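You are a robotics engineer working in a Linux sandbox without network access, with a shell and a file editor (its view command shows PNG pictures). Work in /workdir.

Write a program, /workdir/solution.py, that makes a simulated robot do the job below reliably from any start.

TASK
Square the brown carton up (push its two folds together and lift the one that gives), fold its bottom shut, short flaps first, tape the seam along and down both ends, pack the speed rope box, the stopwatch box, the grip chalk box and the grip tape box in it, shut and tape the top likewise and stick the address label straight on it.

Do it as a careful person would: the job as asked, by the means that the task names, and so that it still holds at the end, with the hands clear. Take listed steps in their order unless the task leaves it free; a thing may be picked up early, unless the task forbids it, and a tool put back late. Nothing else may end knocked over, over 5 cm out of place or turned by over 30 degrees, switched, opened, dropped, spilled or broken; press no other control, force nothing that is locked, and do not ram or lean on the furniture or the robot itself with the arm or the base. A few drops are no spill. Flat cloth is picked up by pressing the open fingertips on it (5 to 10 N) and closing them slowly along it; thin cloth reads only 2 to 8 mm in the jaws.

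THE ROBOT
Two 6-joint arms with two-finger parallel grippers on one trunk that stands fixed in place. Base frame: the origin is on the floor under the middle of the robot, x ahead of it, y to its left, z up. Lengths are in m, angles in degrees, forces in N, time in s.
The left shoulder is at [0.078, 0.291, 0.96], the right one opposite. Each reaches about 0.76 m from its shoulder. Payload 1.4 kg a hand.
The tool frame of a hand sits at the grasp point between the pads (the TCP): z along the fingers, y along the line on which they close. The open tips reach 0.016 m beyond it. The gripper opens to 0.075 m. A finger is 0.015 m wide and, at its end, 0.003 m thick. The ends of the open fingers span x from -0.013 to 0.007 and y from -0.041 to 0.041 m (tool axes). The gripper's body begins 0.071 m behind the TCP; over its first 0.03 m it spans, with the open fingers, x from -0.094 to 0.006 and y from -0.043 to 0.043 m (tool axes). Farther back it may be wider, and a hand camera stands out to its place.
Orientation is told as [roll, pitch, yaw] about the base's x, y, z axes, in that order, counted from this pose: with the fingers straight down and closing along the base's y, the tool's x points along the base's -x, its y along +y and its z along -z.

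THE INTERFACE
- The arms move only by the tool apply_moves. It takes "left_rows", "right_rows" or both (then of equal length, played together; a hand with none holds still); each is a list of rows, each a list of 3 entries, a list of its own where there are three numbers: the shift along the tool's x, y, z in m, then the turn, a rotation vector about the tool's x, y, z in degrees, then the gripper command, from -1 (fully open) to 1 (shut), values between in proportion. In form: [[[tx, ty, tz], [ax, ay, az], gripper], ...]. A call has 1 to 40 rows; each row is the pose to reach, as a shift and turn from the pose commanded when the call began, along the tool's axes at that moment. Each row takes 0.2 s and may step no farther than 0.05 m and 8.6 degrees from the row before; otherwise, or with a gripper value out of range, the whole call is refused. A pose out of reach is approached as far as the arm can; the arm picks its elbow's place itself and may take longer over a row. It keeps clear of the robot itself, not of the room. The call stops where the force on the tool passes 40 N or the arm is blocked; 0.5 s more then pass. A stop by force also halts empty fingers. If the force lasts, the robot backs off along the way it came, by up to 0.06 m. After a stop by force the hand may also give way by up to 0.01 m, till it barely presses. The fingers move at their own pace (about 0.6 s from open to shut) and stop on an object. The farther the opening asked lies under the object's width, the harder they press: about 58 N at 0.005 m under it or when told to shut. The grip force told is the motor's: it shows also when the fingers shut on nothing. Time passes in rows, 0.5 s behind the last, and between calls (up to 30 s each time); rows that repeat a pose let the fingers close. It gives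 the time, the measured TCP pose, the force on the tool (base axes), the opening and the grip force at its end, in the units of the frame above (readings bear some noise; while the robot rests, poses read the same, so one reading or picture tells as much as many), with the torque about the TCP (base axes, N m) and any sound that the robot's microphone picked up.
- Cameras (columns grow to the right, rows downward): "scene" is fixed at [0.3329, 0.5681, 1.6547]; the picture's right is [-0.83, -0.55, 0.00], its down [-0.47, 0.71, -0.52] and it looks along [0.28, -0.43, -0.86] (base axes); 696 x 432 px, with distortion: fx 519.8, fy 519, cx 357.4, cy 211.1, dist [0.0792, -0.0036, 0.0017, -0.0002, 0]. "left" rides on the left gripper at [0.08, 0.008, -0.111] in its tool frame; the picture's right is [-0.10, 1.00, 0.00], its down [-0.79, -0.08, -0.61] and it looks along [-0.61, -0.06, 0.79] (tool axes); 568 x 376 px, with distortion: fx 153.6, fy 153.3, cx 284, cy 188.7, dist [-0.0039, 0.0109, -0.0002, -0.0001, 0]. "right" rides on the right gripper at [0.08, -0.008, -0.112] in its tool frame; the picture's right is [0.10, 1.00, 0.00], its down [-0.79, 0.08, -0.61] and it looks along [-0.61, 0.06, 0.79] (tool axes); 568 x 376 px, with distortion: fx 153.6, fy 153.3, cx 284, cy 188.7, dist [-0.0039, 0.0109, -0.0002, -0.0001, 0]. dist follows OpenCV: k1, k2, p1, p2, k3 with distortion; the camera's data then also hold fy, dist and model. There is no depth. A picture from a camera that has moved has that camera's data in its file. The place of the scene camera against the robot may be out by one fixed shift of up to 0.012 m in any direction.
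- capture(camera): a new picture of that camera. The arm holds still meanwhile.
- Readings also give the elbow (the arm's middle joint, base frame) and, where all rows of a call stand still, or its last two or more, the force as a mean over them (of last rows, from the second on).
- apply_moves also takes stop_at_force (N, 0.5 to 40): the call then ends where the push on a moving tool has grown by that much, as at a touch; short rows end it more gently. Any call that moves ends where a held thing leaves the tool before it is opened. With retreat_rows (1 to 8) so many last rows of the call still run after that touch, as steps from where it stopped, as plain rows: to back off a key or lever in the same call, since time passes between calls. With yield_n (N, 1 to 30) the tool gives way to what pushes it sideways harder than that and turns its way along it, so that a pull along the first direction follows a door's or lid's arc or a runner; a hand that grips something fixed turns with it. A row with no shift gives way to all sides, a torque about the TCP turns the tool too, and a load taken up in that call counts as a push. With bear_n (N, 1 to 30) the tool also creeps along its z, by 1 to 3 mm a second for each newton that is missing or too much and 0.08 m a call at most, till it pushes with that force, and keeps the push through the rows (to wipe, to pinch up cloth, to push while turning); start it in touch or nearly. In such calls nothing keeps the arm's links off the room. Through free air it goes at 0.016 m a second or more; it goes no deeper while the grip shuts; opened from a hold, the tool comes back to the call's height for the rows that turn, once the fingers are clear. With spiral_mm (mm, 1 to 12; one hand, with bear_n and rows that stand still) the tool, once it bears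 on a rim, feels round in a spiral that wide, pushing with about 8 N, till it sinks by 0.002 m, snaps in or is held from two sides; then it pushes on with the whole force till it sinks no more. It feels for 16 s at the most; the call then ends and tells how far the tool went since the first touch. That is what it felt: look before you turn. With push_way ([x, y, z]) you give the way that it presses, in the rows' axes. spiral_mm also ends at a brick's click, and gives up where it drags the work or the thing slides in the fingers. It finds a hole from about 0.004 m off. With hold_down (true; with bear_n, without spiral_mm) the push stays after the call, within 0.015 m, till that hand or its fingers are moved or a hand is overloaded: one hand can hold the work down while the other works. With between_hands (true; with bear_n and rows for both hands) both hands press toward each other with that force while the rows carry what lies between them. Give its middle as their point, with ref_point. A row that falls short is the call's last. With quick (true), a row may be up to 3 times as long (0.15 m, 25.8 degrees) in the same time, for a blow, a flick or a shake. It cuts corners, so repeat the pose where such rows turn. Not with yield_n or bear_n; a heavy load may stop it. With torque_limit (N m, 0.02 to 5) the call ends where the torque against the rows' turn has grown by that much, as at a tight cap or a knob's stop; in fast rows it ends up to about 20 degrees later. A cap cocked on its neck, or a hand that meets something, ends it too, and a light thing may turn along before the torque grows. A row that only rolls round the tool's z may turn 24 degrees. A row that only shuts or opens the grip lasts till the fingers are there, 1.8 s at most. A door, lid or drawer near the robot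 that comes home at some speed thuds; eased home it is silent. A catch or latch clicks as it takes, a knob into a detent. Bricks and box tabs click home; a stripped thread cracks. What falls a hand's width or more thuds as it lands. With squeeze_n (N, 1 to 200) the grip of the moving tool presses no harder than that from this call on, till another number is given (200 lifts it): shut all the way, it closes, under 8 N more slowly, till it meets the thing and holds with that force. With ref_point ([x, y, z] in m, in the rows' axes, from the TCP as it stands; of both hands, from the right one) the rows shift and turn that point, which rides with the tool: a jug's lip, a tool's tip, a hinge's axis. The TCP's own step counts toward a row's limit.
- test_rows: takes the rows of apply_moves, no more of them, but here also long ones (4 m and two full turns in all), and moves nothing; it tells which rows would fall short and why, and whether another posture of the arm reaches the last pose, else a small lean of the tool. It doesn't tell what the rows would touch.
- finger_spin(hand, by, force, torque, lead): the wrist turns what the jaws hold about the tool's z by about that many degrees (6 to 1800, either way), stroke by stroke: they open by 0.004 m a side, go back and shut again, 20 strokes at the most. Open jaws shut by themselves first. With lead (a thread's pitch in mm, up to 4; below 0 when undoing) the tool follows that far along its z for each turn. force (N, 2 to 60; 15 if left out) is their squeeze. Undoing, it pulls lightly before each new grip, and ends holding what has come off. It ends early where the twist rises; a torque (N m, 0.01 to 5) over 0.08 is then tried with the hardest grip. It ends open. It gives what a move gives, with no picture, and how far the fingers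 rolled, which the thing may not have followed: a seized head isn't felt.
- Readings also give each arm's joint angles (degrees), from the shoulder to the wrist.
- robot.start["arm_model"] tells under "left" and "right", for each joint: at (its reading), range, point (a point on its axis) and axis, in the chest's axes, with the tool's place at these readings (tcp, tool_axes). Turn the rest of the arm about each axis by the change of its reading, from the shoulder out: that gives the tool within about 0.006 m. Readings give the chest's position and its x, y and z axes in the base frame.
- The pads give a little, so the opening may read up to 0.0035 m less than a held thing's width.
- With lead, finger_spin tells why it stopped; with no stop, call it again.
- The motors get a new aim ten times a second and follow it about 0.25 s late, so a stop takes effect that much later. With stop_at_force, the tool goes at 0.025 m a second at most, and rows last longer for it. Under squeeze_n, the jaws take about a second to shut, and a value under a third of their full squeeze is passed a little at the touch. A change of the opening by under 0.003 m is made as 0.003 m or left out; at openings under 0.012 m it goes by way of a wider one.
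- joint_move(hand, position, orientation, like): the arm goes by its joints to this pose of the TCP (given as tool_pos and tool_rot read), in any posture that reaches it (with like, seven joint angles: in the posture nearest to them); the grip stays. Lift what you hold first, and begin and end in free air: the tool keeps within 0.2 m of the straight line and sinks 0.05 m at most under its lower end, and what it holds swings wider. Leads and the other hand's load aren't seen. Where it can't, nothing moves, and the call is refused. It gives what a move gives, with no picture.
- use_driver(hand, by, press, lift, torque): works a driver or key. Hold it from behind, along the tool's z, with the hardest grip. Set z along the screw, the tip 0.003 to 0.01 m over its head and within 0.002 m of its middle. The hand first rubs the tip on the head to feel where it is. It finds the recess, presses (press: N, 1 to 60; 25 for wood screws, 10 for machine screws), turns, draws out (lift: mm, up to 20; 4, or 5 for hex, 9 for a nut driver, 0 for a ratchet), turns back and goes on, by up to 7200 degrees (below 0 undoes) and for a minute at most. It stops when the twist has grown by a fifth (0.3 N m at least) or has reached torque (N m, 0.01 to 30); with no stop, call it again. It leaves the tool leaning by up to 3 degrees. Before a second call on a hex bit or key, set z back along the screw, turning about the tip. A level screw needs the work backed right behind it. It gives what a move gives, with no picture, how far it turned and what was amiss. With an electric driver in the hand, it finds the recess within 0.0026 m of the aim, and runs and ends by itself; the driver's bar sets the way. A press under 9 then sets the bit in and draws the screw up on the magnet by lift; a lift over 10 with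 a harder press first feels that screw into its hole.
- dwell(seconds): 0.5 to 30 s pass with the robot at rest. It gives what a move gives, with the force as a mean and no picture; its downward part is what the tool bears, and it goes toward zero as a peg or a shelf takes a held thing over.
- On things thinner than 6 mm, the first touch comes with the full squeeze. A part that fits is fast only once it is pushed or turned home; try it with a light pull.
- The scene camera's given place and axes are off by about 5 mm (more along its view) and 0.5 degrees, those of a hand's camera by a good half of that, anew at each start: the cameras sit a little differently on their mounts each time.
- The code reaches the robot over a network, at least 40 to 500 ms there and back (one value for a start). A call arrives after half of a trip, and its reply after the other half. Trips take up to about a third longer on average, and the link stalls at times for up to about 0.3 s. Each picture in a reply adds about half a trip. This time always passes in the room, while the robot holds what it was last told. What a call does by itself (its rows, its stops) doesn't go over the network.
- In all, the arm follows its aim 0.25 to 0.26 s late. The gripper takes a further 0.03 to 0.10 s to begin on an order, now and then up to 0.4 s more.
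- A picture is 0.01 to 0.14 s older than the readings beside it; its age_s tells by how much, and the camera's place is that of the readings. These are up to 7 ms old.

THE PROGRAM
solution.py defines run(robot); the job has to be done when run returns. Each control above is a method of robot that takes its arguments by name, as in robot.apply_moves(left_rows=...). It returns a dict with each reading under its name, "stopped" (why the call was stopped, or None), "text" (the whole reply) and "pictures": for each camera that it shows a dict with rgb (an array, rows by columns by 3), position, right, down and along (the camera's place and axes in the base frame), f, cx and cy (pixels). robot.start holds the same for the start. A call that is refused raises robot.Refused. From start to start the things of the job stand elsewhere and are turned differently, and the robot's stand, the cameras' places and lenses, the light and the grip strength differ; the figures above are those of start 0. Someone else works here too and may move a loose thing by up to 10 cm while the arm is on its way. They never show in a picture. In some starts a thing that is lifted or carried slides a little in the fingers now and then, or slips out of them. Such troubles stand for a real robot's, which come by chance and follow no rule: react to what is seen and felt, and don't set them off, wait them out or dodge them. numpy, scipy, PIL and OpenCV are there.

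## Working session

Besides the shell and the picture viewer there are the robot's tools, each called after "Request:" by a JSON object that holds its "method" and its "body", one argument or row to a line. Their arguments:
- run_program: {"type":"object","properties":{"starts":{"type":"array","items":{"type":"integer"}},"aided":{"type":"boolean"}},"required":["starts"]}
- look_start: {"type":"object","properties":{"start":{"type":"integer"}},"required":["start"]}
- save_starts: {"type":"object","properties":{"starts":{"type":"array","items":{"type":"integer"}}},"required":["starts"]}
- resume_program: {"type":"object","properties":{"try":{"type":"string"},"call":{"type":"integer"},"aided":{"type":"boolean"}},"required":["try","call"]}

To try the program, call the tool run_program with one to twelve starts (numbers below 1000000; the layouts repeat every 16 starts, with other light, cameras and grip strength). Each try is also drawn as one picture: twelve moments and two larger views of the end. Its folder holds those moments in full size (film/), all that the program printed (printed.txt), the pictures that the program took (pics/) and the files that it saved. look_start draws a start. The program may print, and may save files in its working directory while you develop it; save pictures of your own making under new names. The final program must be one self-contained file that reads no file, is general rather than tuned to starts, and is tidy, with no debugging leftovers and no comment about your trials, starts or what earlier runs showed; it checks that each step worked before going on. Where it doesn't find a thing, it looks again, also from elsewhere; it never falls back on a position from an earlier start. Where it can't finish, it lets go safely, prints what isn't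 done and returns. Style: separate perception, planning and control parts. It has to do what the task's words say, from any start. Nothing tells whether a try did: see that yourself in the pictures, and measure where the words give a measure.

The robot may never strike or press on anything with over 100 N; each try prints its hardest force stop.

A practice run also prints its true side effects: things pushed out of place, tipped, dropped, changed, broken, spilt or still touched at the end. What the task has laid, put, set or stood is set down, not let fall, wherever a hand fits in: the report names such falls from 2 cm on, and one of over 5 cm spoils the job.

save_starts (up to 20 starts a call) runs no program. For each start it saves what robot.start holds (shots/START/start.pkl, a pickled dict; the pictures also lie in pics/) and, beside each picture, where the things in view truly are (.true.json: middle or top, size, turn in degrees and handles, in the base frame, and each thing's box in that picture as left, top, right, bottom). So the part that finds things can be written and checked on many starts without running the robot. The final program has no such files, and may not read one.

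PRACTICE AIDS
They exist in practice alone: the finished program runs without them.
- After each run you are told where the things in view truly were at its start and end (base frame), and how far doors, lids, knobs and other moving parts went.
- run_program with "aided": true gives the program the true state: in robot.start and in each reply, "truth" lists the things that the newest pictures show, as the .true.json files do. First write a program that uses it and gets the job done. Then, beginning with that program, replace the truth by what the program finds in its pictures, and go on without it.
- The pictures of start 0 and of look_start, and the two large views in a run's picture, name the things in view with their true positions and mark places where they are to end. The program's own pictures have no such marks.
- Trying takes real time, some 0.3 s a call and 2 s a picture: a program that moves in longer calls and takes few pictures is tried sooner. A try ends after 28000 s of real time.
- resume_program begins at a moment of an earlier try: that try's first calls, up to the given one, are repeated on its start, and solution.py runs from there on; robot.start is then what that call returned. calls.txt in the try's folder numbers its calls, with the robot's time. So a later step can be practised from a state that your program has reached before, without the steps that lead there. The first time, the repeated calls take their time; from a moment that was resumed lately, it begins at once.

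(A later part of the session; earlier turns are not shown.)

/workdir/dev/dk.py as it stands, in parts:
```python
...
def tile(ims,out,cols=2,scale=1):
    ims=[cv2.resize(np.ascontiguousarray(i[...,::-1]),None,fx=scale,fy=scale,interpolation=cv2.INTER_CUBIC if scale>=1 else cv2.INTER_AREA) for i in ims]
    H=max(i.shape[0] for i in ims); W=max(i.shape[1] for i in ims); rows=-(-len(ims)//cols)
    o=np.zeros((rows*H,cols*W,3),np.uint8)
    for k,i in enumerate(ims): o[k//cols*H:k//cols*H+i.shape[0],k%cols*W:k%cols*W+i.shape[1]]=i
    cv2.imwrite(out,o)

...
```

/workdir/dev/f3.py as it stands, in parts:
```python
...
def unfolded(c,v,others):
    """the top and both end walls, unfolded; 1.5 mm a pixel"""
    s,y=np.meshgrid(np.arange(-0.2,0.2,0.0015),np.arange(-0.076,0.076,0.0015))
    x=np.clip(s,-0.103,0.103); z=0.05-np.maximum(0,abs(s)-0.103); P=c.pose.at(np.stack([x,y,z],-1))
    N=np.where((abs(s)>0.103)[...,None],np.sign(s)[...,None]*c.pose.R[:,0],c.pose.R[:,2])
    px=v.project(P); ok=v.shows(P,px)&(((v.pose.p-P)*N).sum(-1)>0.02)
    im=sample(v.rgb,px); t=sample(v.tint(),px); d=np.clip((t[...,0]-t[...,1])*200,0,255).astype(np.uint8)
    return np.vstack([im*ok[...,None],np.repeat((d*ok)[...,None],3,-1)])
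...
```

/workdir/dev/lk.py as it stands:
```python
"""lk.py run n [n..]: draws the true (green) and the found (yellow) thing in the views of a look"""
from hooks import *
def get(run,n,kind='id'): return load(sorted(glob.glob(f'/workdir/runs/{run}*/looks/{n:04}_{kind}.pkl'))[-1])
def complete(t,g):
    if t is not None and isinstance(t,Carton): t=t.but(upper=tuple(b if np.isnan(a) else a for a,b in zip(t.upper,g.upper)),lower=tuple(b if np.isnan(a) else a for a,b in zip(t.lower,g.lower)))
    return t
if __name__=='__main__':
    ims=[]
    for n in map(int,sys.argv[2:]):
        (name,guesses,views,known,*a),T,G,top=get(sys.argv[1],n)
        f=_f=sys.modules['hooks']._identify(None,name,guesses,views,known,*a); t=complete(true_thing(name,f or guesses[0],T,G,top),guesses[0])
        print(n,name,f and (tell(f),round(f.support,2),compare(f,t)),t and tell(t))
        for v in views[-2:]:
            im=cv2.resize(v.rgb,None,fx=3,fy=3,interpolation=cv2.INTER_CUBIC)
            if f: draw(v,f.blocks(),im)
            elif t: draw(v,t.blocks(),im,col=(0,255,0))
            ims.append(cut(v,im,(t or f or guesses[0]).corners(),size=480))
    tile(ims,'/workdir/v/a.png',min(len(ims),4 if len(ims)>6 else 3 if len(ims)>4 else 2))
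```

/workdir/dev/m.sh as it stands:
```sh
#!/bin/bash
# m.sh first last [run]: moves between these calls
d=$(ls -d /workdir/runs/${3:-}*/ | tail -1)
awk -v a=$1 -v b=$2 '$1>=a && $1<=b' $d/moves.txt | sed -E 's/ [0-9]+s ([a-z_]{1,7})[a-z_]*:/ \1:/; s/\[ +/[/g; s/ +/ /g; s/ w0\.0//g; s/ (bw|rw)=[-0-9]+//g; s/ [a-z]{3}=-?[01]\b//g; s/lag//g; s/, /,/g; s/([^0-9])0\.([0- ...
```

```bash
cd /workdir/runs; cat ../solution.py; for r in 102_start5 102_start7 102_start9 102_start6; do echo == $r; awk '/run_gun_along/{printf "\n%s: ", $1} /heard/{s=$0; sub(/.*heard: /,"",s); sub(/\x27.*/,"",s); gsub(/rip/,"r",s); gsub(/snap/,"S",s); gsub(/, /,"",s); printf "%s:%s ", $2, s}' $r/trace.txt; echo; done; n=$(grep "run_gun_along" 102_start5/trace.txt | sed -n 2p | awk '{print $1}'); ../dev/m.sh $((n+4)) $((n+14)) 102_start5 | cut -c1-190
```

```text
import sys; sys.path.insert(0,'/workdir/dev')
from hooks import *
K=int(os.getcwd().split('start')[-1])
_r=sol.run_gun_along
def rga(w):
    T=sol.Taping; tail=[(-0.115, -0.005, 85, 5, 0), (-0.115, 0, 85, 1, 0), (-0.112, 0.024, 82, 0, 0)]
    if S.top:
        z=(-0.05,-0.05,-0.026)[K%3]; T.APPROACH=[T.APPROACH[0],(-0.135,z,85,0,0)]
        T.FIRST_WALL=([(-0.115,z,85,0,0),(-0.115,z,85,2.5,0)] if K%3==1 else [])+[(-0.115,a,85,5,0) for a in np.arange(z,-0.01,0.012)]+tail
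    return _r(w)
sol.run_gun_along=rga
def run(robot):
    S.aid=True; full(robot)
== 102_start5

231: 238:r 239:rrr 242:rrrr 243:r 244:r 246:S 
530: 536:r 537:r 539:rrr 542:rrrr 543:r 544:r 547:S 
== 102_start7

261: 267:r 268:r 269:rrr 272:rrrr 273:r 274:rr 277:S 
680: 687:r 689:Sr 690:r 692:r 693:rrr 696:rrrr 697:r 698:r 701:S 
== 102_start9

238: 244:r 245:r 246:rrr 249:rrrr 250:rr 251:r 254:S 
== 102_start6

250: 256:r 257:r 258:rrr 261:rrr 262:r 263:r 266:S 
535 play:494 l [3 2 -1] F[4 -2 -18] w48.0 r [-3 -2 -4] F[0 0 -1] w21.8 | gun[-1 0 -2] r1 t91 [.438,-.129,.772] y145 t90 btf=90 ftf=90 ltf=90 rtf=90
536 play:494 l [3 3 -1] F[5 -4 -17] w48.0 r [0 -1 -2] F[-9 2 -3] w21.8 | gun[2 0 2] r1 t91 [.438,-.129,.772] y145 t90 btf=90 ftf=90 ltf=90 rtf=90
537 play:494 l [2 4 -2] F[6 -4 -18] w48.0 r [-1 0 -1] F[-9 2 -2] w21.8 | gun[2 0 1] r1 t91 [.438,-.129,.772] y145 t90 btf=90 ftf=90 ltf=90 rtf=90
538 play:494 l [4 3 -1] F[4 -2 -18] w48.0 r [-3 0 1] F[-1 -1 0] w21.8 | gun[1 0 0] r1 t90 [.438,-.129,.772] y145 t90 btf=90 ftf=90 ltf=90 rtf=90
539 play:494 l [2 5 -2] F[4 -2 -18] w48.0 r [0 -2 -1] F[-2 -1 -5] w21.8 | gun[2 0 0] r0 t90 [.438,-.129,.772] y145 t90 btf=90 ftf=90 ltf=90 rtf=90
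540 run_gun:503 l [1 -1 3] F[1 -1 0] | gun[2 0 1] r0 t90 [.438,-.129,.772] y145 t90 btf=90 ftf=90 ltf=90 rtf=90
541 run_gun:505 l [1 0 -2] F[0 -1 -13] | gun[1 0 0] r1 t90 [.438,-.129,.772] y145 t90 btf=90 ftf=90 ltf=90 rtf=90
542 play:494 l [1 0 -3] F[1 -1 -13] r [-2 0 -5] F[0 0 -1] w21.8 | gun[1 0 -1] r0 t92 [.438,-.129,.772] y145 t90 btf=90 ftf=90 ltf=90 rtf=90
543 play:494 l [1 0 -3] F[-1 0 -13] r [1 0 0] F[5 -1 0] w21.8 | gun[-1 0 1] r0 t90 [.438,-.129,.772] y145 t90 btf=90 ftf=90 ltf=90 rtf=90
544 play:494 l [1 0 -3] F[-1 0 -13] r [-1 -2 -9] F[3 -2 -1] w21.8 | gun[-1 0 0] r0 t92 [.438,-.129,.772] y145 t90 btf=90 ftf=90 ltf=90 rtf=90
```

```bash
cd /workdir/dev; export OMP_NUM_THREADS=1; cat f3.py; ls ../runs/102*/looks/*judge_tape* ../runs/101*/looks/*judge_tape* 2>/dev/null
```

```text
from lk import *
def unfolded(c,v,others):
    """the top and both end walls, unfolded; 1.5 mm a pixel"""
    s,y=np.meshgrid(np.arange(-0.2,0.2,0.0015),np.arange(-0.076,0.076,0.0015))
    x=np.clip(s,-0.103,0.103); z=0.05-np.maximum(0,abs(s)-0.103); P=c.pose.at(np.stack([x,y,z],-1))
    N=np.where((abs(s)>0.103)[...,None],np.sign(s)[...,None]*c.pose.R[:,0],c.pose.R[:,2])
    px=v.project(P); ok=v.shows(P,px)&(((v.pose.p-P)*N).sum(-1)>0.02)
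    im=sample(v.rgb,px); t=sample(v.tint(),px); d=np.clip((t[...,0]-t[...,1])*200,0,255).astype(np.uint8)
    return np.vstack([im*ok[...,None],np.repeat((d*ok)[...,None],3,-1)])
if __name__=='__main__':
    ims=[]
    for a in sys.argv[1:]:
        run,n=a.split(':'); (name,guesses,views,known,*_),T,G,top=get(run,int(n))
        t=true_thing(name,guesses[0],T,G,top) or guesses[0]; t=fit(guesses[0].put(*t.pose.p[:2],t.pose.yaw).varied,(.003,.003,2),views)
        ims+=[unfolded(t,v,known) for v in views]
    tile(ims,'/workdir/v/a.png',4,1.3)
../runs/102_start10/looks/0263_judge_tape.pkl
../runs/102_start2/looks/0265_judge_tape.pkl
../runs/102_start4/looks/0393_judge_tape.pkl
../runs/102_start5/looks/0261_judge_tape.pkl
../runs/102_start5/looks/0562_judge_tape.pkl
../runs/102_start6/looks/0281_judge_tape.pkl
../runs/102_start7/looks/0292_judge_tape.pkl
../runs/102_start7/looks/0716_judge_tape.pkl
../runs/102_start9/looks/0269_judge_tape.pkl
```

```bash
cd /workdir/dev; export OMP_NUM_THREADS=1; cat > f4.py <<'E'
from f3 import *
ims=[]
for a in sys.argv[1:]:
    run,n=a.split(':'); (c,views,hiding),T,G,top=get(run,int(n),'judge_tape')
    u=[unfolded(c,v,hiding)[:102] for v in views]
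    im=np.vstack(u)
    for k in (-0.153,-0.103,0.103,0.153): cv2.line(im,(int((k+.2)/.0015),0),(int((k+.2)/.0015),8),(255,255,0),1); cv2.line(im,(int((k+.2)/.0015),102),(int((k+.2)/.0015),110),(255,255,0),1)
    ims.append(im)
tile(ims,'/workdir/v/a.png',3,1.6)
E
python f4.py 102_start5:261 102_start5:562 102_start7:292 102_start7:716 102_start9:269 102_start6:281 102_start2:265 102_start4:393 102_start10:263
```

```text
(no output)
```

View /workdir/v/a.png

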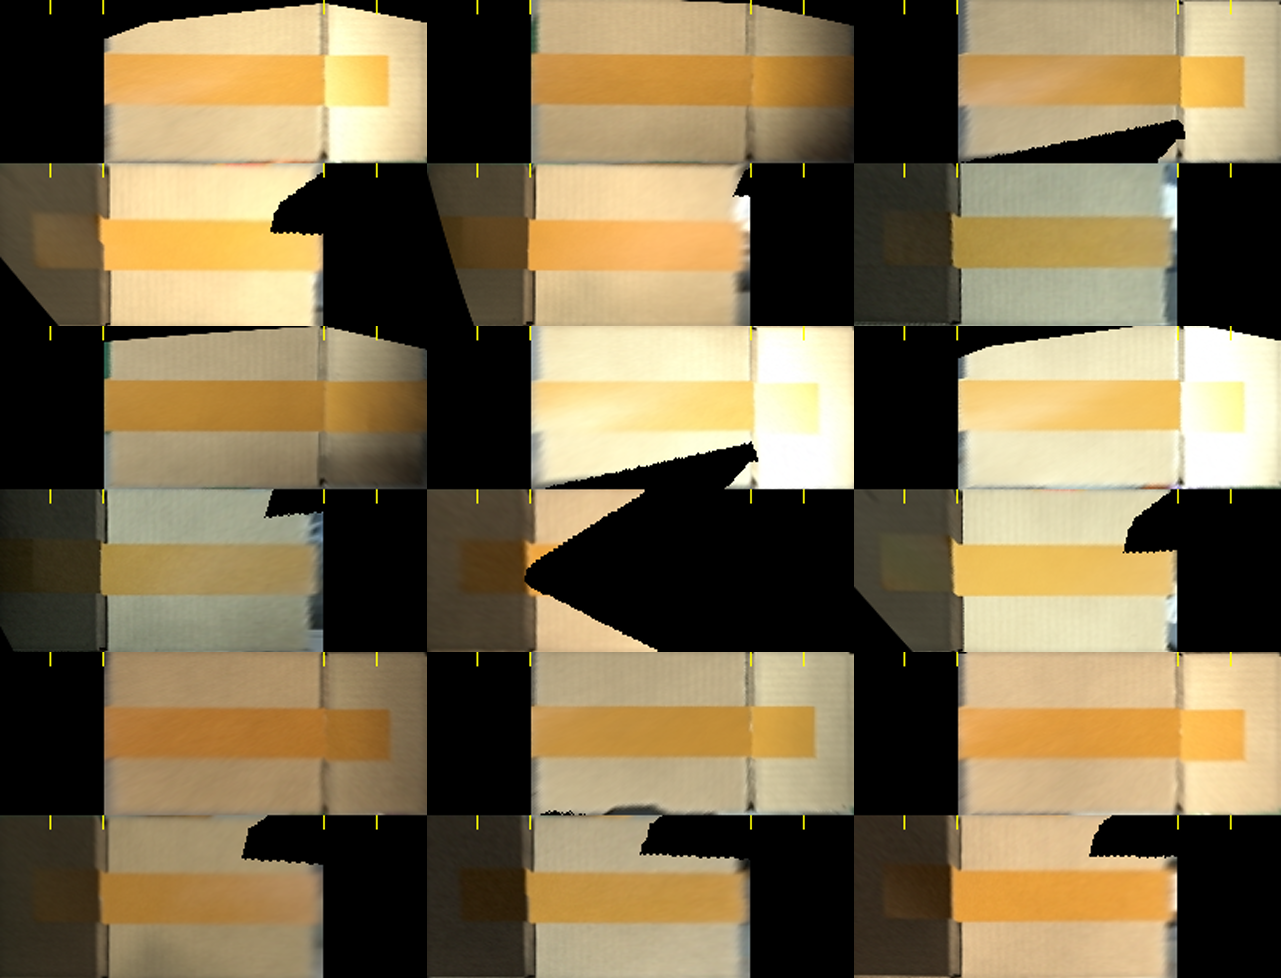

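```bash
cd /workdir/dev
sed -n 95,170p src/10_calibration.py; cat mock.py | head -90; cat ed.py
```

```text
            own, here = (self.x * self.spread)[unknowns], self.camera(k, (self.x * self.spread)[unknowns])[0]
            for n, step in zip(unknowns, np.diag(0.01 * self.spread[unknowns])):
                moved = self.camera(k, own + step)[0]
                motions[k, :, n] = 100 * np.r_[moved.p - here.p, cv2.Rodrigues(moved.R @ here.R.T)[0][:, 0]]
        return motions

    def feature_equations(self, motions, scale):
        """Normal equations that make the rays of matched features meet and keep the unknowns small."""
        first, second = self.matches[:, :2].astype(int).T
        p, R = np.array([view.pose.p for view in self.views]), np.array([view.pose.R for view in self.views])
        a = np.einsum("nij,nj->ni", R[first], self.matches[:, 2:5])
        b = np.einsum("nij,nj->ni", R[second], self.matches[:, 5:8])
        base = p[second] - p[first]
        normal, at_a, at_b = np.cross(a, b), np.cross(b, base), np.cross(base, a)
        size = np.sqrt((at_a ** 2).sum(1) + (at_b ** 2).sum(1))
        error = (normal * base).sum(1) / size
        along = normal - base * ((normal * base).sum(1) / (base ** 2).sum(1))[:, None]
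        J = np.zeros((len(error), len(self.views), 6))
        J[np.arange(len(error)), first] = np.hstack([-along, np.cross(a, at_a)]) / size[:, None]
        J[np.arange(len(error)), second] = np.hstack([along, np.cross(b, at_b)]) / size[:, None]
        J = J.reshape(len(error), -1) @ motions.reshape(-1, len(self.x))
        weight = 1 / (1 + (error / scale) ** 2) ** 2 / (2 * scale) ** 2
        return J.T @ (J * weight[:, None]) + np.eye(len(self.x)), -J.T @ (weight * error) - self.x

    def refine(self, things, reach, blur):
        """Adjusts the arms and the things together, by the things' edges. Returns the things."""
        motions, size = self.camera_motions(), len(self.x)
        rows, edges = [], []
        for n, thing in enumerate(things):
            blocks, others = thing.blocks(), [b for other in things if other is not thing for b in other.blocks()]
            shifts = [(all_lines(thing.varied(*step).blocks()) - all_lines(blocks)) * 100 for step in np.diag(self.THING_SPREAD) / 100]
            for view, motion in zip(self.views, motions):
                e = Edges(view, blocks, others, reach)
                J = np.zeros((len(e.line), size + 3 * len(things)))
                J[:, :size] = -np.hstack([e.gradient, np.cross(e.points - view.pose.p, e.gradient)]) @ motion
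                J[:, size + 3 * n:size + 3 * n + 3] = np.stack([(e.gradient * e.on(shift)).sum(1) for shift in shifts], 1)
                rows.append(J), edges.append(e)
        J, offsets, weights = np.vstack(rows), np.vstack([e.offsets for e in edges]), np.vstack([e.weights for e in edges])
        normal, gradient, step = np.eye(J.shape[1]), np.zeros(J.shape[1]), np.zeros(J.shape[1])
        normal[:size, :size], gradient[:size] = self.feature_equations(motions, 0.002 * blur + 0.001)
        for width in np.geomspace(blur, max(0.8, blur / 3), 8):
            matched, drawn = match_edges(J @ step, offsets, weights, width)
            weight = matched / (matched + 0.15) / width ** 2 / 3
            step = np.linalg.solve(normal + J.T @ (J * weight[:, None]), gradient + J.T @ (weight * drawn))
        self.advance(step[:size])
        self.support = np.minimum(matched, 1).mean()
        return [thing.varied(*change) for thing, change in zip(things, step[size:].reshape(-1, 3) * self.THING_SPREAD)]


def take_stock(arms, views):
    """Calibrates the arms on views of the whole table and returns the things in them by name; None for those not found."""
    calibration, things = Calibration(arms, views), {}

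    def add(name, *guess, **settings):
        things[name] = find(guess[0], views, *guess[1:], [t for t in things.values() if t and type(t) is not Mat], **settings)

    def refine(*stages):
        names = [name for name, thing in things.items() if thing]
        for reach, blur in stages:
            things.update(zip(names, calibration.refine([things[name] for name in names], reach, blur)))

    add("carton", Carton.lying(0.45, -0.08, -90, 3.4), (0.2, 0.25), np.arange(-96, 97, 6), each=2)
    add("mat", Mat(Pose((0.45, -0.1, MAT - 0.001))), (0.16, 0.2), np.arange(-8, 9, 4), each=1)
    add("tape gun", Gun(Pose((0.5, -0.42, Gun.HEIGHT))), (0.22, 0.25), np.arange(0, 360, 6), each=2)
    if all(things.values()):
        refine((0.025, 7), (0.015, 3), (0.008, 1.5))
        middle = things["mat"].pose.p
        add("label feeder", Feeder(Pose((middle[0] + 0.26, -0.3, TABLE + Feeder.SIZE[2] / 2))), (0.15, 0.25), np.arange(-48, 49, 6))
        for name, (_, size) in Box.KINDS.items():
            add(name, Box(name, Pose((middle[0] + 0.1, 0.05, TABLE + size[2] / 2))), (0.23, 0.48), np.arange(0, 180, 6))
        refine((0.015, 3), (0.008, 1.5), (0.006, 1))
        masked = [view.behind(hulls(filter(None, things.values()))) for view in views]
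        placard = next(search(Placard(Pose((middle[0] + 0.28, 0.08, TABLE))), masked, (0.15, 0.3), np.arange(-20, 21, 4)))[0]
        if placard.filled > 0.35:
            things["placard"] = placard
    return things
"""dry run of the job on a kinematic stand-in for each layout: catches crashes, unreachable poses and near misses"""
import sys,io,contextlib,traceback; sys.path.insert(0,'/workdir/dev')
from dk import *
class Robot:
    class Refused(Exception): pass
    start=pickle.load(open('/workdir/shots/9/start.pkl','rb'))
def caller():
    f=sys._getframe(2)
    while f and not f.f_code.co_filename.endswith('40_skills.py'): f=f.f_back
    return f'{f.f_code.co_name}:{f.f_lineno}' if f else '?'
class MH(Hands):
    def angles(s,h): return s.aim.get(h,HOME)
    def opening(s,h): return max(s.jaws[h],s.width[h])
    def grip(s,h,squeeze):
        f=sys._getframe(1).f_locals; s.jaws[h]=0; s.width[h]=f.get('width',0.0003 if squeeze==15 else 0.003); return s.width[h]
    def play(s,tracks,rest=1,**o):
        s.heard+=['rip']*3; w=s.w; who=caller(); s.calls+=1; s.rows+=len(list(tracks.values())[0])+rest
        ob={n:Blocks(t.hull()) for n,t in w.things.items() if t and n not in('mat','carton','address label')}; tb=w.planner.table()
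        for row in zip(*tracks.values()):
            for h,(q,j,wr) in zip(tracks,row):
                s.aim[h],s.jaws[h],s.push[h]=q,j,wr
                if j>0: s.width[h]=0
            L=w.limbs(); B={h:L[h].balls() for h in HANDS}
            s.note(who,'apart',apart(*B.values())*1e3,0)
            for h in tracks:
                s.note(who,'margin '+h[0],s.arms[h].margin(s.aim[h]),1)
                s.note(who,'table '+h[0],clearance(B[h][-31:],tb)*1e3,5)
                for n,b in ob.items(): s.note(who,n.replace(' box','')+' '+h[0],clearance(B[h] if h not in w.cargo else B[h][-45:],b)*1e3,-3 if any(x in who for x in('ferry','put_in','take_','put_gun','drag_box','shove','part_')) else 3)
    def note(s,who,what,v,lim):
        if v<lim: s.bad[who,what]=min(v,s.bad.get((who,what),99))
class MW(Worker):
    def __init__(s,k):
        super().__init__(Robot); V,arms,T,W,G=pickle.load(open(f'/workdir/dev/cal/sw{k}.pkl','rb')); o=things(T)
        H=s.hands; H.__class__=MH; H.arms.update(arms); H.w=s; H.width=dict.fromkeys(HANDS,0); H.bad={}; H.calls=H.rows=0; s.pics=0
        for n in Box.KINDS: W[n]=o[n].but(pose=G@o[n].pose)
        s.things.update(W); s.first_seen=dict(W); s.log=[]
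        for v in V: s.lens[v.name]=copy.copy(v); s.lens[v.name].clear_to=np.where(v.hidden,0,9).astype(np.float32)
        for h in HANDS: H.aim[h]=PARK
    def picture(s,h):
        s.pics+=1; v=copy.copy(s.lens[h]); v.pose=s.hands.pose(h)@s.hands.arms[h].mount; return v
    def identify(s,name,guesses,*a): return guesses[0]
    def check_cargo(s,h,views): return s.cargo[h].grasp
    def sees_tape(s): s.look('carton'); return True
    def recover(s): raise RuntimeError('recover')
_station=Planner.station; _routes=Planner.routes; _holds=Planner.box_holds; LOG=[]
def station(s,name,wish,needs,*a,**k):
    r=_station(s,name,wish,needs,*a,**k); m=s.merit(name,r,needs)
    if m<0.7 or V: LOG.append(f"{caller().split(':')[0][:5]}/{getattr(needs,'__name__','crea')[:4]} {name.split()[-2] if name!='carton' else ''}({r.pose.p[0]:.2f},{r.pose.p[1]:.2f},{r.pose.yaw:.0f}) {m:.1f}")
    return r
def routes(s,l,g):
    p,sl=_routes(s,l,g)
    if sl<-0.008: LOG.append(f'[slack {caller()} {sl*1e3:.0f}]')
    return p,sl
Planner.station=station; Planner.routes=routes
V='-v' in sys.argv
if __name__=='__main__':
  for k in eval(sys.argv[1]):
    w=MW(k); t=time.time(); LOG.clear()
    try:
        for what,step in STEPS[1:]: step(w)
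        w.finish(); r='ok'
    except BaseException as e:
        c=e.__context__ or e; tb=traceback.extract_tb(c.__traceback__); r='FAIL '+repr(c)+' '+' < '.join(f'{x.name}:{x.lineno}' for x in tb[::-1][:7])
    print(f'== {k} {r} calls {w.hands.calls} rows {w.hands.rows} pics {w.pics} {time.time()-t:.0f}s'); print('  ',' '.join(LOG))
    print("  ","; ".join(f"{a} {b} {v:.0f}" for (a,b),v in w.hands.bad.items() if not (a.split(":")[0] in ("put_gun","ferry","shove_rope","part_boxes") and v>-23 and b.split()[0] in ("tape","speed","grip","stopwatch"))),flush=True)
"""helpers for editing the sources"""
import re
def sub(f,old,new,n=1):
    p=[x for x in __import__('glob').glob('/workdir/dev/src/*.py') if f in x][0]; s=open(p).read()
    assert s.count(old)>=1 and (n!=1 or s.count(old)==1),(f,old,s.count(old)); open(p,'w').write(s.replace(old,new))
def put(f,head,new):
    """replaces the def/class that begins with head"""
    p=[x for x in __import__('glob').glob('/workdir/dev/src/*.py') if f in x][0]; s=open(p).read()
    ms=list(re.finditer(r'^( *)'+re.escape(head),s,re.M)); assert len(ms)==1,(head,len(ms)); m=ms[0]; ind=len(m.group(1))
    e=re.compile(r'\n+ {0,%d}[^ \n]'%ind).search(s,m.end()); end=e.start() if e else len(s.rstrip('\n'))
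    start=m.start()
    if not new.strip(): start=len(s[:start].rstrip('\n'))
    open(p,'w').write(s[:start]+new.strip('\n')+s[end:])
```

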